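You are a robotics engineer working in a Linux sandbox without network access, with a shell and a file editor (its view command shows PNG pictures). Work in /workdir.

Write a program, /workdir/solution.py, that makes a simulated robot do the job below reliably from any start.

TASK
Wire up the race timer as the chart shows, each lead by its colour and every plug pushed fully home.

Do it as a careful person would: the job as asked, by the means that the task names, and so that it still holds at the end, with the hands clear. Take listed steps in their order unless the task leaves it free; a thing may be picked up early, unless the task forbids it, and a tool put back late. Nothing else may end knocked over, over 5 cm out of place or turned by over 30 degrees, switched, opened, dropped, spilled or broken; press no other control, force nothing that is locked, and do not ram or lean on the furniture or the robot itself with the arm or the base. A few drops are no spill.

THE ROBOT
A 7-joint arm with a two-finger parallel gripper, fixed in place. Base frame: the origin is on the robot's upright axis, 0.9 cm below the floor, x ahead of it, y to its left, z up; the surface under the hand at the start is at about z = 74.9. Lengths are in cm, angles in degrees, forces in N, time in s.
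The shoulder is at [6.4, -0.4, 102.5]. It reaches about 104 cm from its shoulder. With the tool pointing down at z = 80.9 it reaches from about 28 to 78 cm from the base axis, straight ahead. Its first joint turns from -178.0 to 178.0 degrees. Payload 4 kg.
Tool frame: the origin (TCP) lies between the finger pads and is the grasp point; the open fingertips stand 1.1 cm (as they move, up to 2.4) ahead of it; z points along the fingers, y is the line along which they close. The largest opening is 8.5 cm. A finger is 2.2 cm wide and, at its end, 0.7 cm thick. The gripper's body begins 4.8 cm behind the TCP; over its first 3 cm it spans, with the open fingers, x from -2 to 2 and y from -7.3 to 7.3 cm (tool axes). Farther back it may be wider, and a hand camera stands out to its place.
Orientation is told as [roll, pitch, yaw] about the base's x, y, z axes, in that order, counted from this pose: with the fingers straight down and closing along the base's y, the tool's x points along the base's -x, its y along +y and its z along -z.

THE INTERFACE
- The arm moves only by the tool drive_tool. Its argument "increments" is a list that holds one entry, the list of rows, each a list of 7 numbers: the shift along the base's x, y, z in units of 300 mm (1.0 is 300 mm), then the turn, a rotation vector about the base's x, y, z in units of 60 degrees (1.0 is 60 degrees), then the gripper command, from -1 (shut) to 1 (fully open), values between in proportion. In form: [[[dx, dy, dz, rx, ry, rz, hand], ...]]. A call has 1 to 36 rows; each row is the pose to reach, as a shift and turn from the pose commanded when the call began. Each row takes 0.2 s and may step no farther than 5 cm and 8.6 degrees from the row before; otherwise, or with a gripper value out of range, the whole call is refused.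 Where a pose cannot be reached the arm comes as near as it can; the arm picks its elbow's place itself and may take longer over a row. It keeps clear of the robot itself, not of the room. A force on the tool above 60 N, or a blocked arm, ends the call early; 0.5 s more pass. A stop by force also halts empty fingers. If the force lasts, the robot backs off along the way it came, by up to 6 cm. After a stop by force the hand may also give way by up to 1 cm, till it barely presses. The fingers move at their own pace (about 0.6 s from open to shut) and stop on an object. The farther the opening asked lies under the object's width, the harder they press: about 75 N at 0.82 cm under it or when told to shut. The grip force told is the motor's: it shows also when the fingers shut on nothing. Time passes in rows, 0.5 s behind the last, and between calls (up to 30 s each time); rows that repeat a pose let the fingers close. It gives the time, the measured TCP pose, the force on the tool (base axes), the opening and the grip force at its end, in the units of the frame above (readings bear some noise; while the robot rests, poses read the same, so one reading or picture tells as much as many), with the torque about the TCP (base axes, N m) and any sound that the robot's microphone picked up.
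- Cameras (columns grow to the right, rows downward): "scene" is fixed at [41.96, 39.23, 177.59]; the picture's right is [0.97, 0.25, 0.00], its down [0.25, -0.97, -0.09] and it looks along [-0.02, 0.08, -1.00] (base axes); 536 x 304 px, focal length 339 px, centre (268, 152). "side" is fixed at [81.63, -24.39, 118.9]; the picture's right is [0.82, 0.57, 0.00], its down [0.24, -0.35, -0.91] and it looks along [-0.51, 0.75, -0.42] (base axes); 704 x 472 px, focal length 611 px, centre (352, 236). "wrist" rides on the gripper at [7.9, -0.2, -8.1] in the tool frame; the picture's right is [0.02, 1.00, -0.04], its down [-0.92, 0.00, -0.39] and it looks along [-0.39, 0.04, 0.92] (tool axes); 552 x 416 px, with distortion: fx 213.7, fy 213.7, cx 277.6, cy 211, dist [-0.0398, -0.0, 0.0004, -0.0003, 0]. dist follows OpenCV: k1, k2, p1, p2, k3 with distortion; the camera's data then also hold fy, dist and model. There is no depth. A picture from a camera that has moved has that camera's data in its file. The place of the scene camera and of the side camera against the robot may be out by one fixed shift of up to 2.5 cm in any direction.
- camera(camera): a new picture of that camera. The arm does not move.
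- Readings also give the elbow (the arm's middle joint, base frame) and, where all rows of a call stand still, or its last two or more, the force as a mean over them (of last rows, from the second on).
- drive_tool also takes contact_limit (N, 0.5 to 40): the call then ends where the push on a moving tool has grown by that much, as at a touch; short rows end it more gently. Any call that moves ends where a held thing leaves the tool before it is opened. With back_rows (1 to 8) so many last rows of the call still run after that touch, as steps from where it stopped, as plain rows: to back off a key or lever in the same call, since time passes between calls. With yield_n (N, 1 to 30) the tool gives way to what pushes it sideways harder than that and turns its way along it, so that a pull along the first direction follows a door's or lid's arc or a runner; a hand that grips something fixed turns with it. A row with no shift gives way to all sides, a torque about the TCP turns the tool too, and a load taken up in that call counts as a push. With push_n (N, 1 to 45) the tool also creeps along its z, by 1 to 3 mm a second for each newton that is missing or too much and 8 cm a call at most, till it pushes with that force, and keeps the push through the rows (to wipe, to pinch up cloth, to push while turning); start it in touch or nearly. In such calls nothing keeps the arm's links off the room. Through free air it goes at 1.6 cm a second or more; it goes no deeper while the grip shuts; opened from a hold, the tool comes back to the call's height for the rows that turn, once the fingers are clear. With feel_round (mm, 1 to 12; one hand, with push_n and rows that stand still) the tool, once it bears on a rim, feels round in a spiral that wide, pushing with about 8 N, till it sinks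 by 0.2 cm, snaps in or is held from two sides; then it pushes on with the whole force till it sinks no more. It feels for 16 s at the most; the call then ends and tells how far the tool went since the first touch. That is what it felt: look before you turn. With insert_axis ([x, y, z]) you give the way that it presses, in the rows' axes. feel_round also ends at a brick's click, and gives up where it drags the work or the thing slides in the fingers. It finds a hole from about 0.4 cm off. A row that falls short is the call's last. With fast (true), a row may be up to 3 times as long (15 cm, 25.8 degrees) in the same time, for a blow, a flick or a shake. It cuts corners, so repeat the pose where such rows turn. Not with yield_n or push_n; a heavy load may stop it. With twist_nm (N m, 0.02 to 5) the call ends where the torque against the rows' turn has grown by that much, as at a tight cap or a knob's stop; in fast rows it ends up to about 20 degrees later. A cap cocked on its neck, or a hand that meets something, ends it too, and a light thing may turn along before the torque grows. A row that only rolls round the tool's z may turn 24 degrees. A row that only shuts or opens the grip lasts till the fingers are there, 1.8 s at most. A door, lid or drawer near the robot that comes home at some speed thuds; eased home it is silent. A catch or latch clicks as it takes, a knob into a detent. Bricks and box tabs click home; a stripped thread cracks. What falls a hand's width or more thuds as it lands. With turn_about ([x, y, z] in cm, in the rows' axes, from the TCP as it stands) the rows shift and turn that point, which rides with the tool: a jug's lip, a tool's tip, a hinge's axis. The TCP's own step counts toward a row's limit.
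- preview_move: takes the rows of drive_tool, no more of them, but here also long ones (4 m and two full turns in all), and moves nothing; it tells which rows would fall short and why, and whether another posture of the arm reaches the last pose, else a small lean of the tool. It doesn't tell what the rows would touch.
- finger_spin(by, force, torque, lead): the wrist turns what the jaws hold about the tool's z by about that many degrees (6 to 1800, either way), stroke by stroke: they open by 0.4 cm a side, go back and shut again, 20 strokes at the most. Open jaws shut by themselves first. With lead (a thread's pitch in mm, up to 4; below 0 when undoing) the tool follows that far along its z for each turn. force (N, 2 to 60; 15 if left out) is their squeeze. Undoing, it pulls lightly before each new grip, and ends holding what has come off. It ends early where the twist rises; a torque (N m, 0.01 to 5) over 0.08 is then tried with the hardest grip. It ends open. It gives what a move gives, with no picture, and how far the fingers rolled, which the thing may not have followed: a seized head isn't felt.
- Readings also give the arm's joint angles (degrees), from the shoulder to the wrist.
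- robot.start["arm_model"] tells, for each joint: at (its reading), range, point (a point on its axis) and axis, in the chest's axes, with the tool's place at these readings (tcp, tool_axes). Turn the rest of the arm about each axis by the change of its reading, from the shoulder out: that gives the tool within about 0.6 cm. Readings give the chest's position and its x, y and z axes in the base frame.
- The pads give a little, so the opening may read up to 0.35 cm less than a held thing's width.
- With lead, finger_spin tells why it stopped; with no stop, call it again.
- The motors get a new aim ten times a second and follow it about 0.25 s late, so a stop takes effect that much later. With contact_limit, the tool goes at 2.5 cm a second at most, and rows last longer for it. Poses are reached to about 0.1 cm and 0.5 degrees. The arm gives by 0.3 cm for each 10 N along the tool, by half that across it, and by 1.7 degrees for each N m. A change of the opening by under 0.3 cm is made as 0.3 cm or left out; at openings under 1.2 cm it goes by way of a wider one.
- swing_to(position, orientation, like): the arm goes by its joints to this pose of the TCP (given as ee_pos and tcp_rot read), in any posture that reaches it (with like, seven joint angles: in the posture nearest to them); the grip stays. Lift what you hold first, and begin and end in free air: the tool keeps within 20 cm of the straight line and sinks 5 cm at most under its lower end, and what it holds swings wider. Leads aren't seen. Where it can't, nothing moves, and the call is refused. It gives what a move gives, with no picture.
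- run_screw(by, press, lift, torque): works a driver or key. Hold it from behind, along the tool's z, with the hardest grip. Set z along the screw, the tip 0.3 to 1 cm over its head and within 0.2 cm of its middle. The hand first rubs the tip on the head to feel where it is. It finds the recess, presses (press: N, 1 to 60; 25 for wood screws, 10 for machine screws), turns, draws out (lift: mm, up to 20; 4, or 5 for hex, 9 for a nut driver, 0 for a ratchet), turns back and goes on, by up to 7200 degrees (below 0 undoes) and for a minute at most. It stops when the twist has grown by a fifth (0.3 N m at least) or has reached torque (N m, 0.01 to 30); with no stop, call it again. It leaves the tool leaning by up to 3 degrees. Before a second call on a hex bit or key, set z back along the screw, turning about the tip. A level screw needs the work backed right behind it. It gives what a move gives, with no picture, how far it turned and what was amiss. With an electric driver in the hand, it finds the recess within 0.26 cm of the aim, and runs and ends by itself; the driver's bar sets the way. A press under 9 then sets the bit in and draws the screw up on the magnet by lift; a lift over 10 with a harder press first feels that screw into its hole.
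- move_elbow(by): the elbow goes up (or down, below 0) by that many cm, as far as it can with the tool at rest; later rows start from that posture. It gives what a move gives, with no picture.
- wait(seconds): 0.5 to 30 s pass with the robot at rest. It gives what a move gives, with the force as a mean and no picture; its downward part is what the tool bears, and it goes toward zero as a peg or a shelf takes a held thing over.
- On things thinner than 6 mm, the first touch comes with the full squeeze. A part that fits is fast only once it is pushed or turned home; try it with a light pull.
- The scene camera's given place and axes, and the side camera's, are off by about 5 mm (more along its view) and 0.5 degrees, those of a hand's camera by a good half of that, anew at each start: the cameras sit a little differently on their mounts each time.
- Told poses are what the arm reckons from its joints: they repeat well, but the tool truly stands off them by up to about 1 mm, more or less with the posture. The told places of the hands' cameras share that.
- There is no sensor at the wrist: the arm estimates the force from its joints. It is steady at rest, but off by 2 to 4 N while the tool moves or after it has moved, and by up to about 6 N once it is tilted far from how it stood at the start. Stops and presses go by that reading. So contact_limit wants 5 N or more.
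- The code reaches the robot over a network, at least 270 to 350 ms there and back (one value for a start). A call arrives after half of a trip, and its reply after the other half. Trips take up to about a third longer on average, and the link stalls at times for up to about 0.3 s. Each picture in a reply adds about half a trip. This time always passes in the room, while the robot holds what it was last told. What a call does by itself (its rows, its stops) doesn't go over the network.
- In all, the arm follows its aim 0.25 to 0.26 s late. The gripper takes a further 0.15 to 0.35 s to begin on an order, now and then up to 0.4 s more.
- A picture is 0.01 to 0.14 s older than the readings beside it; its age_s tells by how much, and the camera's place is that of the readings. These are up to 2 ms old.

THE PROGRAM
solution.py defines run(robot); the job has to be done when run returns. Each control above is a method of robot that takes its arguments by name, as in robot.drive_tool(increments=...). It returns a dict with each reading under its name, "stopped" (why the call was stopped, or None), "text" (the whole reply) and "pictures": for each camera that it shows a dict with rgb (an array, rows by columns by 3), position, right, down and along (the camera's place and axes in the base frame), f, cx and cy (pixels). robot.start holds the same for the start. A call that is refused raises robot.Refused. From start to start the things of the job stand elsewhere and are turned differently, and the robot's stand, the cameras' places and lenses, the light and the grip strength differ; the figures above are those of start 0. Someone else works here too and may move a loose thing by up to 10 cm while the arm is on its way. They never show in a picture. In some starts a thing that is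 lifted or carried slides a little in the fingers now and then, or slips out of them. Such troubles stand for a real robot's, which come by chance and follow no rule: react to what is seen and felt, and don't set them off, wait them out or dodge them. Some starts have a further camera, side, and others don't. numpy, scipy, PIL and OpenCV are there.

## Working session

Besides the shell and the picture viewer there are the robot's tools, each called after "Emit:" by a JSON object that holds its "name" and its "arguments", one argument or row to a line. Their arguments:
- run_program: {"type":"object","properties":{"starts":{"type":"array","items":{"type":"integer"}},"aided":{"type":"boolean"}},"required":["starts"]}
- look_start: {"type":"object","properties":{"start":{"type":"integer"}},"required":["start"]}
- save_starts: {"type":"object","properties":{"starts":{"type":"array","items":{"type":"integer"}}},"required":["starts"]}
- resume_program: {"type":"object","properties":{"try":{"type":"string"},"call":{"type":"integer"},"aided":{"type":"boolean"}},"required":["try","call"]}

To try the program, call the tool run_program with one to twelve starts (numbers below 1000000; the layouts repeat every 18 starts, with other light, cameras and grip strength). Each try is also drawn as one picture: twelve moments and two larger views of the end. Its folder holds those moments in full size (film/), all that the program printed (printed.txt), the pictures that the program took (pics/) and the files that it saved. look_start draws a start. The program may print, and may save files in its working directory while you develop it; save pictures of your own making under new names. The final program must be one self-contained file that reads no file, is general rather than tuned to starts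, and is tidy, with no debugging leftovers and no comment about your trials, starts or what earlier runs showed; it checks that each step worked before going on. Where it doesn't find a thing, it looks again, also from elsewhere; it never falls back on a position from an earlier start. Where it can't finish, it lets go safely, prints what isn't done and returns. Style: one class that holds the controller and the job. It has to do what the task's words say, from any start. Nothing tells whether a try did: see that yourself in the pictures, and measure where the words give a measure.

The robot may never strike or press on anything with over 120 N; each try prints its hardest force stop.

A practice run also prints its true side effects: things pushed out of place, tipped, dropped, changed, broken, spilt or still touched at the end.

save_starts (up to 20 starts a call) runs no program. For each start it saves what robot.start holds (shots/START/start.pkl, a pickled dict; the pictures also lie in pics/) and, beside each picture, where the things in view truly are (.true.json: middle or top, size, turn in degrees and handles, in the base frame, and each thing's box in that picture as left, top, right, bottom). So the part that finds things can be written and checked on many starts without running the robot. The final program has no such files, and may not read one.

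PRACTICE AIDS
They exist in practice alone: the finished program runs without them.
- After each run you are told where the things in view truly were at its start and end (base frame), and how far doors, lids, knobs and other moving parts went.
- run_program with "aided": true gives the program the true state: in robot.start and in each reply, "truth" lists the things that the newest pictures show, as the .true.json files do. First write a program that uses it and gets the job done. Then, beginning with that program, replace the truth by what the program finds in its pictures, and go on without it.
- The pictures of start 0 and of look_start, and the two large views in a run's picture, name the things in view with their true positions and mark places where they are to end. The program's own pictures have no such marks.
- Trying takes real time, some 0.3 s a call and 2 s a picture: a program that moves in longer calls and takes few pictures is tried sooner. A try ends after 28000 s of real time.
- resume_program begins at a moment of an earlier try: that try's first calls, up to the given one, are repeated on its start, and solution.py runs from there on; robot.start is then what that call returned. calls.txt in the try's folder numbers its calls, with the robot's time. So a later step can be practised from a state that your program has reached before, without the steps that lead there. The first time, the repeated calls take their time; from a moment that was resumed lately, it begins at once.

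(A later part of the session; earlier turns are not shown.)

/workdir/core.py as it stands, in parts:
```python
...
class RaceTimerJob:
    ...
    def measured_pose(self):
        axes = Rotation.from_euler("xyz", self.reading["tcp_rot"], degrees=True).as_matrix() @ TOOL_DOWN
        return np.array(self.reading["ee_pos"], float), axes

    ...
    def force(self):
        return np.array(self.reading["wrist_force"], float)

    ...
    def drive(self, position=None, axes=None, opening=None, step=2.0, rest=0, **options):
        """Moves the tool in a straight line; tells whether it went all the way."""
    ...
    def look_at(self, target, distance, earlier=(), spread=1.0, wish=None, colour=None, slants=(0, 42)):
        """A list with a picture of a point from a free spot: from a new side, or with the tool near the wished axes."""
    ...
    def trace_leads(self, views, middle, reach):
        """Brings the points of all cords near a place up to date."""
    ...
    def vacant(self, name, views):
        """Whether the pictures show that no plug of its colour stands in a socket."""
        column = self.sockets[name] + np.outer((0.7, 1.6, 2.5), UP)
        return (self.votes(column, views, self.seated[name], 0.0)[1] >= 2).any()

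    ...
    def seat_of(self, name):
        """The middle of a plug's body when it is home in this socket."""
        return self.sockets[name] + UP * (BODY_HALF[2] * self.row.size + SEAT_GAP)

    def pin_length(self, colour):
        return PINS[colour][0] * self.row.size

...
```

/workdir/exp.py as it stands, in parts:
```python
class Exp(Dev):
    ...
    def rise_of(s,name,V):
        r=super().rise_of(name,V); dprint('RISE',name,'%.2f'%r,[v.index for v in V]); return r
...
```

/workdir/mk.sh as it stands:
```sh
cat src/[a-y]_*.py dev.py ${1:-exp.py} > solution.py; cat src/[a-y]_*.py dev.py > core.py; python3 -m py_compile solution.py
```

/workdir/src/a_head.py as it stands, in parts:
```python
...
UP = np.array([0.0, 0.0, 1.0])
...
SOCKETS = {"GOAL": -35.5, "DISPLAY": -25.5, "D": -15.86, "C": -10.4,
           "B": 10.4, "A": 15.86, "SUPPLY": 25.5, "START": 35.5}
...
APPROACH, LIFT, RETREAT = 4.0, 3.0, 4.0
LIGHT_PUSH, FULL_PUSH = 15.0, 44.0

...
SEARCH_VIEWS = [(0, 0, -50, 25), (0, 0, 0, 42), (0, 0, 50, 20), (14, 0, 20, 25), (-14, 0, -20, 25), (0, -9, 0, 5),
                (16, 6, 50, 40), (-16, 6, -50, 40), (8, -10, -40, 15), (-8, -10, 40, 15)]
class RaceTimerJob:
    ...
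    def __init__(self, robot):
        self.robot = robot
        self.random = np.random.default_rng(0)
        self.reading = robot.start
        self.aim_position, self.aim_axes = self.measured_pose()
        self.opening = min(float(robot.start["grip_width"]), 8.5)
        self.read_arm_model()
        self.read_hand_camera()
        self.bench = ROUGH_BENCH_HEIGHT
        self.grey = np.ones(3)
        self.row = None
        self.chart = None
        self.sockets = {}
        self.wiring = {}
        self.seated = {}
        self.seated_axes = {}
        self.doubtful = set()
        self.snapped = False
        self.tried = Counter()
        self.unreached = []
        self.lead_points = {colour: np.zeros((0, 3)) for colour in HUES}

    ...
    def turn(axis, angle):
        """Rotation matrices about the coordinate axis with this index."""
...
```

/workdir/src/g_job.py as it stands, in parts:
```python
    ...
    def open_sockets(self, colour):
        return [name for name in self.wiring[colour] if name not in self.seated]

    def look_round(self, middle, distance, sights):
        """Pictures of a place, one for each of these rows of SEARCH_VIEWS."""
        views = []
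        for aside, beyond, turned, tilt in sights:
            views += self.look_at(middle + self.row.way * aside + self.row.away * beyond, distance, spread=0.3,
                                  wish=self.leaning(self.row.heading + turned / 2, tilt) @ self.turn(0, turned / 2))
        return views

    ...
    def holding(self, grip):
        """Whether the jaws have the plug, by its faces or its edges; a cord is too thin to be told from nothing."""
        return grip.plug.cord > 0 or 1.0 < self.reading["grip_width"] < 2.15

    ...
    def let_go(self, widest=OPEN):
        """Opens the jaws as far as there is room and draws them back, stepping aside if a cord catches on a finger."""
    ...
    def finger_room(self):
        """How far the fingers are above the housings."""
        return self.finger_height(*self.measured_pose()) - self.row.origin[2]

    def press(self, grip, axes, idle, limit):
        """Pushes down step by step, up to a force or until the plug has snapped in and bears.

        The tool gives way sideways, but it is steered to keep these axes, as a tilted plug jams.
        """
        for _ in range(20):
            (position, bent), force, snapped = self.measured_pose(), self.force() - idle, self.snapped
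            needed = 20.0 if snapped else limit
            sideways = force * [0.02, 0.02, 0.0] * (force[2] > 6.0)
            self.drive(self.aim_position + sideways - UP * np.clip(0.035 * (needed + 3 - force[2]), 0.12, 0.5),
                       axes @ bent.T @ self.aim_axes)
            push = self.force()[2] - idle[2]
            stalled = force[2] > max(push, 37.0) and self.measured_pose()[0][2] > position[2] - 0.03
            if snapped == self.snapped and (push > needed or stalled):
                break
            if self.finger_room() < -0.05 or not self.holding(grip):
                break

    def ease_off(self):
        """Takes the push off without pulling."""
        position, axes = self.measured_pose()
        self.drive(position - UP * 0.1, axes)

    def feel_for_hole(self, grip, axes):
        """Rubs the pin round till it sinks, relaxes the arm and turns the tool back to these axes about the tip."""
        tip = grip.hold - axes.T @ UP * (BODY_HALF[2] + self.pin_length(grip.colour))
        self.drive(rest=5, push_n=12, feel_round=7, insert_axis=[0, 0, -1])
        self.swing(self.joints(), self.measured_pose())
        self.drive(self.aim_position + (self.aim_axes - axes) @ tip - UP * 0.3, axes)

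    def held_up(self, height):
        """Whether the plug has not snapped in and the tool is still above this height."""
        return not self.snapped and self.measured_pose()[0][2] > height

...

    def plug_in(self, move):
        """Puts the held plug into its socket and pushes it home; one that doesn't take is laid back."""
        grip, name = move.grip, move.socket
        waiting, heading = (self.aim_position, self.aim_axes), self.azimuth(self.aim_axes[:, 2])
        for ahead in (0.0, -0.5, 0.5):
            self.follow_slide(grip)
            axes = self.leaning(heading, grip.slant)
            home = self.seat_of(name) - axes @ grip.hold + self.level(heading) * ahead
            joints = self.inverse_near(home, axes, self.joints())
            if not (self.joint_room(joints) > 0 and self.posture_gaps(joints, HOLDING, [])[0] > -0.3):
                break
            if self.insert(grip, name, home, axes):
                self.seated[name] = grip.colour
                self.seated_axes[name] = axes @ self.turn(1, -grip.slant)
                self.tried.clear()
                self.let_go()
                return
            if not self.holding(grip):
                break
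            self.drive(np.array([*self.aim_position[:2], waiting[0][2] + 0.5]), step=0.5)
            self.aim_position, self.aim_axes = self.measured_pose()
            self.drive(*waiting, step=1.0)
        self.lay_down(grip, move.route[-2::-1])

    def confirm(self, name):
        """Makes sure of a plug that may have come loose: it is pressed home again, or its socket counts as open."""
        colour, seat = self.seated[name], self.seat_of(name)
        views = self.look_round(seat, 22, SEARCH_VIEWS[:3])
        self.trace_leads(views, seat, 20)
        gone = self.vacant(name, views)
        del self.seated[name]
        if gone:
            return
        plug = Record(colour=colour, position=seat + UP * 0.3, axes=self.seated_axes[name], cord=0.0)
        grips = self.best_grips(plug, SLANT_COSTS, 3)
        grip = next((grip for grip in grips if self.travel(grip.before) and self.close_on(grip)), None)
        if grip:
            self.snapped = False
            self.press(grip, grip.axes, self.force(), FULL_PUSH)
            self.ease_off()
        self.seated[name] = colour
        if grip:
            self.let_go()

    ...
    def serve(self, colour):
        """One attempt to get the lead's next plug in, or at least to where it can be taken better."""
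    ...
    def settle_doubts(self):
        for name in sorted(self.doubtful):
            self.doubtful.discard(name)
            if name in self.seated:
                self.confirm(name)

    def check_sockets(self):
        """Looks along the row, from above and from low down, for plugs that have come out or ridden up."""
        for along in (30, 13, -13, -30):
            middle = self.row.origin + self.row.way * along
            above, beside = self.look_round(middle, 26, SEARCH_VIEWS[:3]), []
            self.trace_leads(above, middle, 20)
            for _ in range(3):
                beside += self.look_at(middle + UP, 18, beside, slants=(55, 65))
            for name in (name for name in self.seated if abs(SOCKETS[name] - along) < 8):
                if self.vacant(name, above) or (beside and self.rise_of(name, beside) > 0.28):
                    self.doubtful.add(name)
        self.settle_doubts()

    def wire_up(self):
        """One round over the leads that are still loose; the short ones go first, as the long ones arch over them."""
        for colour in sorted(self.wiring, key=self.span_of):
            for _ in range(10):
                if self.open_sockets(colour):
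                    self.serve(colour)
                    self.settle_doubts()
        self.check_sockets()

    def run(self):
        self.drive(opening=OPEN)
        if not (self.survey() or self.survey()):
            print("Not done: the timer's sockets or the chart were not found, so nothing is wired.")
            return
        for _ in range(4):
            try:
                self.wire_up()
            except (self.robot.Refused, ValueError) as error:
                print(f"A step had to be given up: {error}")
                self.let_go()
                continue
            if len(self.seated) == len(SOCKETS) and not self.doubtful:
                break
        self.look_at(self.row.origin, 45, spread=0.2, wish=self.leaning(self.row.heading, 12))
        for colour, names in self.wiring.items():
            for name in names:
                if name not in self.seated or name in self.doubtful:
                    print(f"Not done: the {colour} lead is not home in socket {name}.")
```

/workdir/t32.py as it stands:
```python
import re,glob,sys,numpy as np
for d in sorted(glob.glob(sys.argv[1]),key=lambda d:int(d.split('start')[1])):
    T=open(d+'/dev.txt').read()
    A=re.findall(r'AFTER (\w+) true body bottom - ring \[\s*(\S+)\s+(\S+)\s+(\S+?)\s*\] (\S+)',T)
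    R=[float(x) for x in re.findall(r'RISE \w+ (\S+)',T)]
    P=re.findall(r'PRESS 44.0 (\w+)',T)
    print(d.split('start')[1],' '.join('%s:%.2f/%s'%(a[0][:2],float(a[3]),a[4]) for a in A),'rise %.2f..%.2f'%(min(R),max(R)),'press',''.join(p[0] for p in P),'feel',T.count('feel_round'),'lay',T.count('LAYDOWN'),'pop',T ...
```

```bash
cd /workdir && cp -r src old/src5 && python3 - <<'EOF'
import re
p='src/g_job.py'; s=open(p).read()
a=s.index('    def press(self, grip, axes, idle, limit):'); b=s.index('    def ease_off(self):')
s=s[:a]+'''    def press(self, grip, axes, idle, limit):
        """Pushes down step by step, up to a force or until the plug has snapped in and bears.

        The tool gives way sideways but is steered to keep these axes; a plug that jams is wiggled about its pin.
        """
        lever, wiggle, stuck = UP * 2.3 - axes @ grip.hold, np.eye(3), 0
        for _ in range(24):
            (position, bent), force, snapped = self.measured_pose(), self.force() - idle, self.snapped
            needed = FIRM_PUSH if snapped else limit
            deeper = np.clip(0.035 * (needed + 3 - force[2]), 0.0 if stuck else 0.12, 0.5)
            pivot = self.aim_position - wiggle @ lever + force * [0.02, 0.02, 0.0] * (force[2] > 6.0) - UP * deeper
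            spin = UP * 4 * (-1) ** stuck + axes[:, 1] * 3 * (-1) ** (stuck // 2)
            wiggle = Rotation.from_rotvec(spin * (stuck > 0), degrees=True).as_matrix()
            self.drive(pivot + wiggle @ lever, wiggle @ axes @ bent.T @ self.aim_axes)
            push, sunk = self.force()[2] - idle[2], position[2] - self.measured_pose()[0][2]
            stuck = stuck + 1 if push > FIRM_PUSH and sunk < 0.3 and not self.snapped else 0
            if stuck > 6 or (snapped == self.snapped and needed < min(push, FULL_PUSH)):
                break
            if self.finger_room() < 0.15 or not self.holding(grip):
                break

'''+s[b:]
a=s.index('    def held_up(self, height):'); b=s.index('    def plug_in(self, move):')
s=s[:a]+'''    def way_left(self, grip, name):
        """How far the held plug has yet to go down, unless it has slid between the jaws."""
        position, axes = self.measured_pose()
        return 0.0 if self.snapped else (position + axes @ grip.hold - self.seat_of(name))[2]

    def shift_grip(self, grip, name, axes):
        """Takes a plug that stands in its socket anew, higher up."""
        rise = 0.0 if self.snapped else np.clip(self.way_left(grip, name), 0.5, 1.3)
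        grip.hold = UP * 1.5 + self.turn(1, -grip.slant)[:, 2] * 0.35
        self.drive(opening=self.reading["grip_width"] + 0.6)
        self.drive(self.seat_of(name) + UP * rise - axes @ grip.hold, axes, step=0.4, contact_limit=12)
        self.drive(opening=0.0)

    def insert(self, grip, name, home, axes):
        """Lowers the plug, feels for the hole if need be and pushes it home; tells whether its pin is in."""
        pin = self.pin_length(grip.colour)
        rim = max(pin - 0.6, 0.6 * pin)
        self.drive(home + UP * (pin + 1.2), axes, step=1.0)
        self.aim_position, self.aim_axes = self.measured_pose()
        if not (self.drive(home + UP * (pin + 0.6), axes) and self.holding(grip)):
            return False
        idle, self.snapped = self.force(), False
        self.press(grip, axes, idle, LIGHT_PUSH)
        if self.way_left(grip, name) > rim and self.holding(grip):
            self.ease_off()
            self.feel_for_hole(grip, axes)
        if self.way_left(grip, name) > max(rim, 0.9) or not self.holding(grip):
            self.ease_off()
            return False
        for again in range(5):
            if again:
                self.shift_grip(grip, name, axes)
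            self.press(grip, axes, idle, FULL_PUSH)
            bears = self.snapped and self.finger_room() > 0.25
            self.ease_off()
            self.felt_home[name] = int(bears and self.snapped)
            if self.felt_home[name] or not self.holding(grip):
                break
            if not again and self.way_left(grip, name) > rim:
                return False
        return True

'''+s[b:]
s=s.replace('''                self.tried.clear()
                self.let_go()
                return
''','''                if self.felt_home[name]:
                    self.tried.clear()
                else:
                    self.doubtful.add(name)
                self.let_go()
                return
''')
s=s.replace('''            self.press(grip, grip.axes, self.force(), FULL_PUSH)
            self.ease_off()
''','''            self.press(grip, grip.axes, self.force(), FULL_PUSH)
            self.felt_home[name] += self.snapped or self.felt_home[name] > 0
            self.ease_off()
''')
a=s.index('    def check_sockets(self):'); b=s.index('    def run(self):')
s=s[:a]+'''    def check_sockets(self):
        """Looks along the row, from above and from low down, for plugs that are out or stand higher than the rest."""
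        rises = {}
        for along in (30, 13, -13, -30):
            middle = self.row.origin + self.row.way * along
            above, beside = self.look_round(middle, 26, SEARCH_VIEWS[:3]), []
            self.trace_leads(above, middle, 20)
            for _ in range(3):
                beside += self.look_at(middle + UP, 18, beside, slants=(55, 65))
            for name in (name for name in self.seated if abs(SOCKETS[name] - along) < 8):
                if self.vacant(name, above) or not self.felt_home[name]:
                    self.doubtful.add(name)
                elif beside:
                    rises[name] = self.rise_of(name, beside)
        self.doubtful |= {name for name, rise in rises.items()
                          if rise > np.median(list(rises.values())) + 0.13 * self.felt_home[name]}

    def wire_up(self):
        """One round over the leads that are still loose; the short ones go first, as the long ones arch over them."""
        self.settle_doubts()
        for colour in sorted(self.wiring, key=self.span_of):
            for _ in range(10):
                if self.open_sockets(colour):
                    self.serve(colour)
                    self.settle_doubts()
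        self.check_sockets()

'''+s[b:]
open(p,'w').write(s)
p='src/a_head.py'; s=open(p).read()
s=s.replace('LIGHT_PUSH, FULL_PUSH = 15.0, 44.0','LIGHT_PUSH, FIRM_PUSH, FULL_PUSH = 15.0, 20.0, 41.0')
s=s.replace("        self.doubtful = set()\n","        self.felt_home = Counter()\n        self.doubtful = set()\n")
open(p,'w').write(s)
EOF
sed -i 's/PRESS 44.0/PRESS 41.0/' t32.py; grep -n "held_up\|push_home" src/*.py exp.py; ./mk.sh; awk 'length>120' src/*.py; grep -n "PRESS\|feel_round" -B1 runs/022_start88/dev.txt | cut -c1-200 | head -80
```

```text
75-  #63 drive t 146.4 [42.13, 23.24, 79.61] F [-1.5, -1.7, 21.0] g 1.4 q [-13, 70, -2, 116, 100, -76, 6]   
76:PRESS 15.0 True tool-home [ 0.03  0.09 -0.16] room 0.53
77-  #64 drive t 147.5 [42.13, 23.24, 79.61] F [-0.7, -1.7, 23.0] g 1.4 q [-13, 70, -2, 116, 100, -76, 5]   
78:PRESS 44.0 True tool-home [ 0.03  0.09 -0.16] room 0.52
--
131-  #105 drive t 229.4 [49.38, 15.87, 80.14] F [-2.9, -1.9, 20.8] g 1.76 q [-8, 68, 1, 76, -47, 90, 152]   
132:PRESS 15.0 True tool-home [ 0.05 -0.05  0.05] room 0.61
133-  #106 drive t 230.5 [49.38, 15.86, 80.14] F [-2.7, -1.1, 23.2] g 1.76 q [-8, 68, 1, 76, -47, 90, 153]   
134:PRESS 44.0 True tool-home [ 0.05 -0.06  0.05] room 0.62
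--
226-  #173 drive t 382.9 [16.83, 54.83, 79.55] F [-1.3, -4.0, 21.8] g 1.4 q [62, 73, 0, 130, 32, -98, 12]   
227:PRESS 15.0 True tool-home [ 0.04  0.07 -0.22] room 0.47
228-  #174 drive t 383.9 [16.83, 54.84, 79.56] F [-1.0, -3.2, 23.0] g 1.4 q [62, 73, 0, 130, 32, -98, 12]   
229:PRESS 44.0 True tool-home [ 0.04  0.08 -0.21] room 0.47
--
284-  #217 drive t 477.0 [23.32, 47.7, 81.04] F [-1.6, -4.4, 14.2] g 1.4 q [55, 39, -1, 128, 50, -30, -14]   
285:PRESS 15.0 False tool-home [ 0.08 -0.04  0.44] room 0.99
--
287-  #219 drive t 479.1 [23.29, 47.71, 80.64] F [-2.1, -2.6, 18.7] g 1.4 q [55, 40, -1, 128, 50, -30, -14]   
288:PRESS 44.0 True tool-home [ 0.05 -0.03  0.04] room 0.58
--
333-  #251 drive t 547.2 [55.07, 7.68, 81.81] F [-2.5, -0.6, 15.4] g 1.4 q [-25, 76, -1, 75, -61, 97, 154]   
334:PRESS 15.0 False tool-home [-0.01  0.22  2.06] room 2.91
--
340-  #257 drive t 553.7 [55.05, 7.64, 81.79] F [-1.0, 0.0, 43.2] g 1.4 q [-25, 76, -1, 75, -61, 96, 154]   
341:PRESS 44.0 False tool-home [-0.03  0.18  2.04] room 2.89
--
353-  #269 drive t 568.4 [55.07, 7.89, 80.03] F [-0.6, -1.6, 44.3] g 1.8 q [-25, 78, -1, 74, -61, 96, 155]   
354:PRESS 44.0 False tool-home [-0.01  0.43  0.28] room 1.12
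--
369-  #284 drive t 585.6 [55.05, 7.94, 78.95] F [-0.8, -0.6, 42.8] g 1.44 q [-25, 79, -1, 73, -61, 96, 155]   
370:PRESS 44.0 False tool-home [-0.03  0.48 -0.8 ] room 0.05
--
382-  #294 drive t 601.0 [54.76, 7.56, 81.91] F [-2.0, -0.5, 16.2] g 1.4 q [-22, 62, 0, 85, -55, 81, 151]   {'stops so far': '2, the hardest at 66 N'}
383:PRESS 15.0 False tool-home [-0.32  0.15  1.89] room 2.34
--
387-  #298 drive t 605.2 [54.76, 7.55, 81.92] F [-3.1, -1.8, 44.8] g 1.4 q [-22, 62, 1, 86, -57, 81, 151]   {'stops so far': '2, the hardest at 66 N'}
388:PRESS 44.0 False tool-home [-0.32  0.14  1.9 ] room 2.36
--
398-  #308 drive t 617.8 [54.67, 8.29, 79.64] F [-1.7, -2.1, 43.0] g 1.8 q [-22, 65, 0, 86, -57, 78, 153]   {'stops so far': '2, the hardest at 66 N'}
399:PRESS 44.0 False tool-home [-0.41  0.88 -0.38] room 0.08
--
409-  #318 drive t 630.3 [54.5, 8.18, 79.63] F [-5.7, -1.6, 46.8] g 1.4 q [-22, 65, -1, 86, -56, 78, 152]   {'stops so far': '2, the hardest at 66 N'}
410:PRESS 44.0 False tool-home [-0.58  0.77 -0.39] room 0.07
--
428-  #334 drive t 651.3 [55.05, 8.48, 79.64] F [-3.2, -1.3, 16.4] g 1.37 q [-21, 65, -1, 84, -55, 79, 151]   {'stops so far': '2, the hardest at 66 N'}
429:PRESS 15.0 False tool-home [ 0.04 -0.   -0.48] room 0.07
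--
433-  #338 drive t 655.5 [55.05, 8.47, 79.62] F [-5.6, -2.0, 44.6] g 1.37 q [-21, 65, -1, 84, -55, 79, 151]   {'stops so far': '2, the hardest at 66 N'}
434:PRESS 44.0 False tool-home [ 0.04 -0.01 -0.5 ] room 0.05
--
446-  #350 drive t 670.4 [55.08, 8.41, 79.63] F [-2.1, -0.2, 45.3] g 1.37 q [-21, 65, -1, 83, -56, 79, 151]   {'stops so far': '2, the hardest at 66 N'}
447:PRESS 44.0 False tool-home [ 0.07 -0.07 -0.49] room 0.07
--
458-  #361 drive t 683.6 [55.27, 8.46, 79.72] F [-5.2, -0.4, 44.1] g 1.48 q [-21, 65, 0, 83, -55, 79, 151]   {'stops so far': '2, the hardest at 66 N'}
459:PRESS 44.0 False tool-home [ 0.26 -0.02 -0.4 ] room 0.14
--
524-  #411 drive t 788.6 [55.09, 7.39, 79.76] F [-3.7, -1.8, 20.4] g 1.4 q [-23, 75, 2, 76, -61, 94, 155]   {'stops so far': '2, the hardest at 66 N'}
525:PRESS 15.0 True tool-home [-0.    0.11 -0.01] room 0.66
526-  #412 drive t 789.7 [55.09, 7.39, 79.76] F [-3.1, -0.8, 24.0] g 1.4 q [-23, 75, 2, 76, -61, 94, 155]   {'stops so far': '2, the hardest at 66 N'}
527:PRESS 44.0 True tool-home [-0.    0.11 -0.01] room 0.67
--
582-  #455 drive t 878.0 [37.18, 30.74, 80.61] F [-2.7, -1.2, 20.5] g 1.44 q [75, 52, 2, 99, 48, 64, -151]   {'stops so far': '2, the hardest at 66 N'}
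583:PRESS 15.0 True tool-home [ 0.03 -0.01 -0.01] room 0.71
584-  #456 drive t 879.0 [37.19, 30.74, 80.6] F [-2.2, 0.1, 22.5] g 1.44 q [75, 52, 2, 99, 48, 64, -150]   {'stops so far': '2, the hardest at 66 N'}
585:PRESS 44.0 True tool-home [ 0.04 -0.01 -0.02] room 0.70
--
644-  #500 drive t 962.0 [24.73, 43.94, 79.9] F [-2.2, -2.1, 19.4] g 1.4 q [85, 70, -25, 124, -72, -98, -3]   {'stops so far': '2, the hardest at 66 N'}
645:PRESS 15.0 True tool-home [-0.02  0.03 -0.16] room 0.60
646-  #501 drive t 963.1 [24.73, 43.93, 79.9] F [-2.1, -2.6, 21.0] g 1.4 q [85, 70, -25, 124, -72, -98, -3]   {'stops so far': '2, the hardest at 66 N'}
647:PRESS 44.0 True tool-home [-0.02  0.02 -0.16] room 0.60
--
709-  #551 drive t 1065.1 [9.37, 62.93, 79.62] F [-1.3, -4.7, 22.1] g 1.4 q [88, 75, -28, 111, -38, -98, 19]   {'stops so far': '2, the hardest at 66 N'}
710:PRESS 15.0 True tool-home [ 0.06  0.1  -0.15] room 0.53
711-  #552 drive t 1066.2 [9.38, 62.93, 79.62] F [-1.2, -3.2, 23.1] g 1.4 q [88, 75, -28, 111, -38, -98, 19]   {'stops so far': '2, the hardest at 66 N'}
712:PRESS 44.0 True tool-home [ 0.07  0.1  -0.15] room 0.53
```

```bash
cd /workdir && sed -i 's/self.drive(opening=self.reading\["grip_width"\] + 0.6)/self.drive(opening=self.reading["grip_width"] + 0.4)/' src/g_job.py && ./mk.sh && grep -n "+ 0.4)" src/g_job.py
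```

```text
160:        self.drive(opening=self.reading["grip_width"] + 0.4)
```

Emit:
{"name": "run_program", "arguments": {
  "starts": [88,86,59,6,4,1013,71,90,91,92,93,94],
  "aided": true
}}

```text
start 88: the program ran to its end; ended at 1181 s after 513 calls; force stops 0; side effects: none; picture: runs/030_start88/film.png
truly, at the start (base frame, cm): yellow timer lead middle [29.3, 71.7, 73.9]; yellow plug middle [21.5, 66.4, 74.3], turned -27.0 degrees; yellow plug middle [35.9, 66.3, 74.3], turned 7.0 degrees; green timer lead middle [33.2, 71.0, 74.3]; green plug middle [17.4, 68.6, 74.3], turned -23.0 degrees; green plug middle [41.9, 57.7, 74.7], turned -10.0 degrees; red timer lead middle [66.1, 30.2, 74.1]; red plug middle [67.0, 12.6, 74.3], turned -52.0 degrees; red plug middle [50.1, 38.3, 74.3], turned -81.0 degrees; blue timer lead middle [64.4, 31.0, 74.2]; blue plug middle [59.9, 22.9, 74.3], turned -43.0 degrees; blue plug middle [58.3, 32.0, 74.3], turned -56.0 degrees
truly, at the end (base frame, cm): yellow timer lead middle [20.0, 53.3, 84.9]; yellow plug middle [16.7, 56.8, 79.0], turned 3.0 degrees; yellow plug middle [23.2, 48.8, 79.0], turned 4.0 degrees; green timer lead middle [21.5, 55.8, 84.4]; green plug middle [10.5, 64.6, 78.0], turned -31.0 degrees; green plug middle [26.5, 44.7, 78.0], turned -66.0 degrees; red timer lead middle [46.7, 21.2, 86.2]; red plug middle [55.0, 9.3, 78.0], turned 94.0 degrees; red plug middle [38.9, 29.2, 78.0], turned 147.0 degrees; blue timer lead middle [46.5, 22.7, 84.4]; blue plug middle [48.7, 17.1, 78.8], turned 9.0 degrees; blue plug middle [42.2, 25.2, 78.8], turned -3.0 degrees
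robot wall 756 cpu 136

start 86: the program ran to its end; ended at 1403 s after 582 calls; force stops 0; side effects: none; picture: runs/030_start86/film.png
truly, at the start (base frame, cm): yellow timer lead middle [54.2, 25.4, 74.5]; yellow plug middle [45.8, 29.1, 75.0], turned -81.0 degrees; yellow plug middle [52.1, 17.1, 75.0], turned -55.0 degrees; green timer lead middle [66.8, 22.0, 74.9]; green plug middle [59.8, 36.1, 75.0], turned -65.0 degrees; green plug middle [57.5, 10.0, 75.0], turned -94.0 degrees; red timer lead middle [58.1, -3.4, 74.5]; red plug middle [49.4, -18.1, 75.0], turned -87.0 degrees; red plug middle [47.7, 10.9, 75.0], turned -87.0 degrees; blue timer lead middle [59.3, -9.0, 74.8]; blue plug middle [54.4, -11.1, 75.0], turned -126.0 degrees; blue plug middle [52.2, -4.0, 75.0], turned -94.0 degrees; wiring chart middle [78.6, 19.5, 88.2], turned -83.0 degrees
truly, at the end (base frame, cm): yellow timer lead middle [37.8, 33.6, 85.8]; yellow plug middle [36.2, 38.3, 80.0], turned -69.0 degrees; yellow plug middle [36.7, 28.7, 80.0], turned -77.0 degrees; green timer lead middle [38.7, 34.1, 84.9]; green plug middle [35.6, 48.2, 78.9], turned -42.0 degrees; green plug middle [37.0, 23.3, 78.9], turned 39.0 degrees; red timer lead middle [35.3, -10.7, 86.8]; red plug middle [39.5, -22.7, 79.0], turned -76.0 degrees; red plug middle [38.1, 2.3, 78.9], turned -141.0 degrees; blue timer lead middle [39.5, -8.3, 86.1]; blue plug middle [38.9, -12.7, 79.7], turned -167.0 degrees; blue plug middle [38.4, -3.2, 79.7], turned -166.0 degrees
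CONFIRM SUPPLY True False
robot wall 837 cpu 130

start 59: the program ran to its end; ended at 1256 s after 567 calls; force stops 0; side effects: none; picture: runs/030_start59/film.png
truly, at the start (base frame, cm): yellow timer lead middle [40.7, 43.7, 74.4]; yellow plug middle [36.1, 48.7, 74.8], turned -115.0 degrees; yellow plug middle [34.0, 44.8, 74.8], turned -134.0 degrees; green timer lead middle [49.2, 53.6, 74.3]; green plug middle [33.9, 59.1, 74.8], turned -50.0 degrees; green plug middle [51.7, 35.6, 74.8], turned -6.0 degrees; red timer lead middle [65.2, 16.8, 74.4]; red plug middle [61.3, 0.5, 74.8], turned -72.0 degrees; red plug middle [51.9, 24.2, 74.8], turned -64.0 degrees; blue timer lead middle [61.6, 19.5, 74.4]; blue plug middle [63.3, 13.1, 74.8], turned -44.0 degrees; blue plug middle [53.0, 16.5, 74.8], turned -32.0 degrees; wiring chart middle [66.3, 52.5, 87.7], turned -52.0 degrees
truly, at the end (base frame, cm): yellow timer lead middle [24.8, 41.6, 85.9]; yellow plug middle [21.4, 44.9, 79.8], turned -52.0 degrees; yellow plug middle [26.8, 37.0, 79.8], turned -105.0 degrees; green timer lead middle [27.5, 44.4, 84.6]; green plug middle [15.8, 53.2, 78.7], turned 85.0 degrees; green plug middle [29.9, 32.5, 78.7], turned 14.0 degrees; red timer lead middle [49.3, 4.7, 84.9]; red plug middle [55.8, -5.5, 78.7], turned -15.0 degrees; red plug middle [41.7, 15.1, 78.7], turned -111.0 degrees; blue timer lead middle [48.2, 6.6, 85.8]; blue plug middle [50.1, 2.7, 79.5], turned -130.0 degrees; blue plug middle [44.8, 10.6, 79.5], turned -160.0 degrees
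D failed
robot wall 952 cpu 127

start 6: the program ran to its end; ended at 1270 s after 552 calls; force stops 0; side effects: none; picture: runs/030_start6/film.png
truly, at the start (base frame, cm): yellow timer lead middle [30.4, 70.2, 75.1]; yellow plug middle [22.3, 68.1, 75.5], turned -52.0 degrees; yellow plug middle [30.5, 62.6, 75.5], turned -36.0 degrees; green timer lead middle [30.5, 73.3, 75.0]; green plug middle [17.8, 68.3, 75.5], turned 11.0 degrees; green plug middle [41.4, 62.1, 75.5], turned -44.0 degrees; red timer lead middle [65.9, 47.6, 75.0]; red plug middle [76.3, 29.8, 75.5], turned -4.0 degrees; red plug middle [49.8, 48.9, 75.5], turned -27.0 degrees; blue timer lead middle [65.7, 40.4, 75.1]; blue plug middle [62.4, 34.2, 75.5], turned -71.0 degrees; blue plug middle [56.9, 42.1, 75.5], turned -83.0 degrees
truly, at the end (base frame, cm): yellow timer lead middle [17.5, 55.4, 86.7]; yellow plug middle [13.5, 57.7, 80.5], turned 9.0 degrees; yellow plug middle [21.1, 51.9, 80.5], turned -48.0 degrees; green timer lead middle [15.8, 59.4, 84.6]; green plug middle [5.6, 63.9, 79.5], turned 1.0 degrees; green plug middle [25.4, 48.6, 79.5], turned 11.0 degrees; red timer lead middle [50.7, 26.9, 89.7]; red plug middle [61.8, 20.4, 79.5], turned -45.0 degrees; red plug middle [42.0, 35.8, 79.5], turned -77.0 degrees; blue timer lead middle [49.3, 28.5, 86.0]; blue plug middle [53.9, 26.6, 80.2], turned -38.0 degrees; blue plug middle [46.3, 32.4, 80.3], turned 97.0 degrees
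robot wall 809 cpu 115

start 4: the program ran to its end; ended at 1178 s after 519 calls; force stops 0; side effects: none; picture: runs/030_start4/film.png
truly, at the start (base frame, cm): yellow timer lead middle [35.9, 71.7, 74.5]; yellow plug middle [29.5, 72.2, 74.9], turned -32.0 degrees; yellow plug middle [33.4, 64.3, 74.9], turned -67.0 degrees; green timer lead middle [32.6, 77.1, 74.4]; green plug middle [18.1, 77.6, 74.9], turned -15.0 degrees; green plug middle [40.7, 58.9, 74.9], turned -6.0 degrees; red timer lead middle [59.4, 42.1, 74.4]; red plug middle [62.9, 25.3, 74.9], turned -42.0 degrees; red plug middle [43.6, 43.0, 74.9], turned -32.0 degrees; blue timer lead middle [58.2, 39.7, 74.5]; blue plug middle [57.5, 32.1, 74.9], turned -36.0 degrees; blue plug middle [51.0, 36.7, 74.9], turned -34.0 degrees
truly, at the end (base frame, cm): yellow timer lead middle [18.8, 57.5, 85.6]; yellow plug middle [15.3, 61.2, 79.6], turned -7.0 degrees; yellow plug middle [22.0, 53.4, 79.7], turned 12.0 degrees; green timer lead middle [20.1, 61.0, 87.6]; green plug middle [8.7, 68.7, 78.7], turned -32.0 degrees; green plug middle [25.4, 49.5, 78.7], turned -68.0 degrees; red timer lead middle [43.3, 23.3, 81.6]; red plug middle [55.2, 15.1, 78.7], turned -44.0 degrees; red plug middle [38.6, 34.3, 78.7], turned -99.0 degrees; blue timer lead middle [46.1, 26.7, 85.7]; blue plug middle [48.7, 22.7, 79.4], turned -99.0 degrees; blue plug middle [42.1, 30.3, 79.4], turned -40.0 degrees
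robot wall 753 cpu 131

start 1013: the program ran to its end; ended at 1144 s after 493 calls; force stops 0; side effects: none; picture: runs/030_start1013/film.png
truly, at the start (base frame, cm): yellow timer lead middle [40.6, 43.9, 74.4]; yellow plug middle [36.1, 48.6, 74.8], turned -114.0 degrees; yellow plug middle [33.8, 45.3, 74.8], turned -134.0 degrees; green timer lead middle [49.6, 54.4, 74.3]; green plug middle [35.0, 59.2, 74.8], turned -41.0 degrees; green plug middle [52.2, 36.7, 74.8], turned -8.0 degrees; red timer lead middle [65.4, 16.8, 74.4]; red plug middle [61.3, 0.5, 74.8], turned -72.0 degrees; red plug middle [52.8, 23.6, 74.8], turned -61.0 degrees; blue timer lead middle [61.6, 19.3, 74.4]; blue plug middle [62.5, 13.8, 74.8], turned -56.0 degrees; blue plug middle [52.3, 16.7, 74.8], turned -42.0 degrees
truly, at the end (base frame, cm): yellow timer lead middle [24.0, 42.2, 85.9]; yellow plug middle [21.4, 44.9, 79.7], turned 19.0 degrees; yellow plug middle [26.7, 37.1, 79.8], turned 49.0 degrees; green timer lead middle [26.2, 45.6, 85.3]; green plug middle [15.8, 53.1, 78.7], turned -52.0 degrees; green plug middle [29.9, 32.5, 78.7], turned 70.0 degrees; red timer lead middle [47.3, 6.4, 86.8]; red plug middle [55.8, -5.5, 78.7], turned 29.0 degrees; red plug middle [41.7, 15.1, 78.8], turned -71.0 degrees; blue timer lead middle [47.6, 6.1, 85.9]; blue plug middle [50.1, 2.7, 79.5], turned -179.0 degrees; blue plug middle [44.8, 10.6, 79.5], turned -154.0 degrees
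robot wall 773 cpu 124

start 71: the program ran to its end; ended at 1052 s after 471 calls; force stops 0; side effects: none; picture: runs/030_start71/film.png
truly, at the start (base frame, cm): yellow timer lead middle [15.2, 63.6, 74.1]; yellow plug middle [7.1, 62.7, 74.5], turned -37.0 degrees; yellow plug middle [15.0, 56.5, 74.5], turned -59.0 degrees; green timer lead middle [22.9, 78.4, 74.1]; green plug middle [5.4, 81.2, 74.5], turned -47.0 degrees; green plug middle [25.5, 63.8, 74.5], turned -38.0 degrees; red timer lead middle [48.0, 50.8, 74.0]; red plug middle [59.1, 37.0, 74.5], turned 6.0 degrees; red plug middle [29.8, 53.3, 74.5], turned -42.0 degrees; blue timer lead middle [48.8, 41.0, 74.1]; blue plug middle [47.0, 36.6, 74.5], turned -75.0 degrees; blue plug middle [40.8, 37.7, 74.5], turned -43.0 degrees
truly, at the end (base frame, cm): yellow timer lead middle [5.2, 55.6, 85.5]; yellow plug middle [1.4, 58.4, 79.4], turned 12.0 degrees; yellow plug middle [9.2, 52.2, 79.4], turned 32.0 degrees; green timer lead middle [5.8, 58.2, 87.6]; green plug middle [-6.5, 64.5, 78.4], turned -3.0 degrees; green plug middle [13.4, 49.0, 78.4], turned 12.0 degrees; red timer lead middle [40.0, 26.5, 86.2]; red plug middle [49.4, 20.7, 78.4], turned -26.0 degrees; red plug middle [29.5, 36.3, 78.4], turned -77.0 degrees; blue timer lead middle [38.5, 30.3, 85.4]; blue plug middle [41.5, 26.9, 79.1], turned -93.0 degrees; blue plug middle [33.7, 33.0, 79.2], turned -107.0 degrees
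robot wall 674 cpu 112

start 90: the program ran to its end; ended at 1153 s after 524 calls; force stops 0; side effects: none; picture: runs/030_start90/film.png
truly, at the start (base frame, cm): yellow timer lead middle [41.5, 62.4, 75.4]; yellow plug middle [33.6, 61.2, 75.7], turned -32.0 degrees; yellow plug middle [42.5, 54.1, 75.7], turned -38.0 degrees; green timer lead middle [33.9, 68.5, 75.2]; green plug middle [17.8, 66.8, 75.7], turned -25.0 degrees; green plug middle [38.1, 56.1, 75.7], turned -72.0 degrees; red timer lead middle [63.4, 40.9, 75.4]; red plug middle [68.0, 24.2, 75.7], turned -41.0 degrees; red plug middle [46.6, 45.2, 75.7], turned -43.0 degrees; blue timer lead middle [59.0, 39.5, 75.3]; blue plug middle [62.6, 35.3, 75.7], turned -14.0 degrees; blue plug middle [55.4, 31.0, 75.7], turned -1.0 degrees
truly, at the end (base frame, cm): yellow timer lead middle [19.5, 55.2, 86.7]; yellow plug middle [15.7, 57.9, 80.6], turned 7.0 degrees; yellow plug middle [22.8, 51.3, 80.6], turned -17.0 degrees; green timer lead middle [18.4, 58.1, 89.3]; green plug middle [8.4, 64.7, 79.6], turned -3.0 degrees; green plug middle [26.8, 47.6, 79.6], turned 7.0 degrees; red timer lead middle [51.8, 24.2, 89.5]; red plug middle [60.4, 16.4, 79.6], turned -53.0 degrees; red plug middle [42.0, 33.4, 79.6], turned -84.0 degrees; blue timer lead middle [49.7, 27.0, 86.7]; blue plug middle [53.1, 23.2, 80.4], turned -37.0 degrees; blue plug middle [46.0, 29.7, 80.4], turned 73.0 degrees
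robot wall 744 cpu 101

start 91: the program ran to its end; ended at 1130 s after 493 calls; force stops 0; side effects: none; picture: runs/030_start91/film.png
truly, at the start (base frame, cm): yellow timer lead middle [24.0, 62.0, 74.3]; yellow plug middle [16.8, 58.2, 74.7], turned -17.0 degrees; yellow plug middle [27.1, 54.9, 74.7], turned -27.0 degrees; green timer lead middle [28.0, 65.4, 74.3]; green plug middle [13.6, 70.7, 74.7], turned -53.0 degrees; green plug middle [34.6, 49.8, 74.7], turned -46.0 degrees; red timer lead middle [61.5, 41.2, 74.3]; red plug middle [62.2, 23.5, 74.7], turned -45.0 degrees; red plug middle [45.3, 46.2, 74.7], turned -52.0 degrees; blue timer lead middle [62.7, 39.3, 74.3]; blue plug middle [57.8, 32.8, 74.7], turned -83.0 degrees; blue plug middle [55.9, 43.6, 74.7], turned -74.0 degrees
truly, at the end (base frame, cm): yellow timer lead middle [14.1, 50.2, 85.6]; yellow plug middle [10.2, 53.4, 79.5], turned 15.0 degrees; yellow plug middle [18.1, 47.0, 79.6], turned 41.0 degrees; green timer lead middle [11.8, 53.9, 83.7]; green plug middle [2.4, 59.6, 78.5], turned 1.0 degrees; green plug middle [22.2, 43.7, 78.6], turned 15.0 degrees; red timer lead middle [46.6, 21.5, 88.2]; red plug middle [57.7, 15.1, 78.6], turned -43.0 degrees; red plug middle [38.0, 31.0, 78.6], turned -89.0 degrees; blue timer lead middle [46.7, 25.7, 85.1]; blue plug middle [50.0, 21.4, 79.3], turned -88.0 degrees; blue plug middle [42.1, 27.7, 79.3], turned 61.0 degrees
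robot wall 712 cpu 121

start 92: the program ran to its end; ended at 1415 s after 610 calls; force stops 0; side effects: none; picture: runs/030_start92/film.png
truly, at the start (base frame, cm): yellow timer lead middle [39.9, 65.6, 74.6]; yellow plug middle [33.5, 65.5, 75.0], turned -23.0 degrees; yellow plug middle [37.9, 59.8, 75.0], turned -90.0 degrees; green timer lead middle [43.0, 61.5, 74.6]; green plug middle [32.3, 78.4, 75.0], turned -114.0 degrees; green plug middle [37.1, 49.2, 75.0], turned -110.0 degrees; red timer lead middle [68.4, 27.9, 74.6]; red plug middle [69.1, 10.9, 75.0], turned -68.0 degrees; red plug middle [53.2, 34.8, 75.0], turned -50.0 degrees; blue timer lead middle [58.8, 27.2, 74.6]; blue plug middle [56.5, 20.9, 75.0], turned -85.0 degrees; blue plug middle [50.7, 28.7, 75.0], turned -53.0 degrees; wiring chart middle [68.9, 48.0, 88.0], turned -53.0 degrees
truly, at the end (base frame, cm): yellow timer lead middle [26.5, 54.0, 84.4]; yellow plug middle [21.8, 57.1, 79.7], turned -97.0 degrees; yellow plug middle [27.4, 48.1, 79.7], turned -95.0 degrees; green timer lead middle [25.6, 56.4, 87.5]; green plug middle [16.7, 65.6, 78.7], turned -54.0 degrees; green plug middle [30.0, 43.7, 78.7], turned -78.0 degrees; red timer lead middle [49.2, 17.5, 84.1]; red plug middle [53.6, 5.0, 78.7], turned -49.0 degrees; red plug middle [40.3, 26.9, 78.7], turned -98.0 degrees; blue timer lead middle [46.5, 19.1, 84.8]; blue plug middle [48.4, 13.5, 79.5], turned -113.0 degrees; blue plug middle [43.0, 22.5, 79.5], turned 101.0 degrees
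CONFIRM A True False
robot wall 837 cpu 148

start 93: the program ran to its end; ended at 999 s after 458 calls; force stops 0; side effects: none; picture: runs/030_start93/film.png
truly, at the start (base frame, cm): yellow timer lead middle [33.3, 62.2, 75.1]; yellow plug middle [23.9, 64.0, 75.5], turned -83.0 degrees; yellow plug middle [32.6, 54.7, 75.5], turned -55.0 degrees; green timer lead middle [33.0, 67.0, 75.0]; green plug middle [17.0, 68.9, 75.5], turned -28.0 degrees; green plug middle [35.9, 51.4, 75.5], turned -57.0 degrees; red timer lead middle [64.1, 36.1, 75.0]; red plug middle [72.1, 19.2, 75.5], turned -29.0 degrees; red plug middle [46.8, 38.9, 75.5], turned -38.0 degrees; blue timer lead middle [60.9, 31.7, 75.1]; blue plug middle [60.9, 23.4, 75.5], turned -46.0 degrees; blue plug middle [52.4, 31.6, 75.5], turned -44.0 degrees
truly, at the end (base frame, cm): yellow timer lead middle [16.5, 50.9, 86.5]; yellow plug middle [12.9, 53.7, 80.4], turned 19.0 degrees; yellow plug middle [20.9, 47.9, 80.4], turned 72.0 degrees; green timer lead middle [15.6, 53.6, 89.6]; green plug middle [4.8, 59.7, 79.4], turned 3.0 degrees; green plug middle [25.1, 44.7, 79.4], turned 13.0 degrees; red timer lead middle [50.5, 23.8, 89.4]; red plug middle [61.9, 17.4, 79.4], turned -52.0 degrees; red plug middle [41.6, 32.5, 79.4], turned -86.0 degrees; blue timer lead middle [49.9, 26.9, 86.5]; blue plug middle [53.8, 23.4, 80.2], turned 17.0 degrees; blue plug middle [45.9, 29.3, 80.1], turned 19.0 degrees
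robot wall 622 cpu 94

start 94: the program ran to its end; ended at 1588 s after 676 calls; force stops 0; side effects: none; picture: runs/030_start94/film.png
truly, at the start (base frame, cm): yellow timer lead middle [36.0, 71.7, 74.5]; yellow plug middle [29.8, 72.2, 74.9], turned -29.0 degrees; yellow plug middle [33.4, 64.3, 74.9], turned -67.0 degrees; green timer lead middle [32.6, 77.1, 74.4]; green plug middle [19.1, 77.4, 74.9], turned -7.0 degrees; green plug middle [40.8, 58.8, 74.9], turned -4.0 degrees; red timer lead middle [59.5, 42.0, 74.4]; red plug middle [62.9, 25.1, 74.9], turned -41.0 degrees; red plug middle [43.4, 42.9, 74.9], turned -35.0 degrees; blue timer lead middle [58.1, 39.6, 74.5]; blue plug middle [57.4, 32.1, 74.9], turned -36.0 degrees; blue plug middle [51.0, 36.5, 74.9], turned -34.0 degrees
truly, at the end (base frame, cm): yellow timer lead middle [18.9, 58.0, 85.6]; yellow plug middle [15.3, 61.2, 79.6], turned 131.0 degrees; yellow plug middle [21.9, 53.5, 79.6], turned -64.0 degrees; green timer lead middle [20.1, 61.0, 87.6]; green plug middle [8.7, 68.7, 78.7], turned -35.0 degrees; green plug middle [25.4, 49.5, 78.7], turned -68.0 degrees; red timer lead middle [43.6, 21.5, 86.6]; red plug middle [55.2, 15.1, 78.7], turned -44.0 degrees; red plug middle [38.6, 34.3, 78.7], turned -99.0 degrees; blue timer lead middle [45.9, 27.0, 85.6]; blue plug middle [48.7, 22.7, 79.4], turned -103.0 degrees; blue plug middle [42.1, 30.3, 79.4], turned 51.0 degrees
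robot wall 979 cpu 199
```

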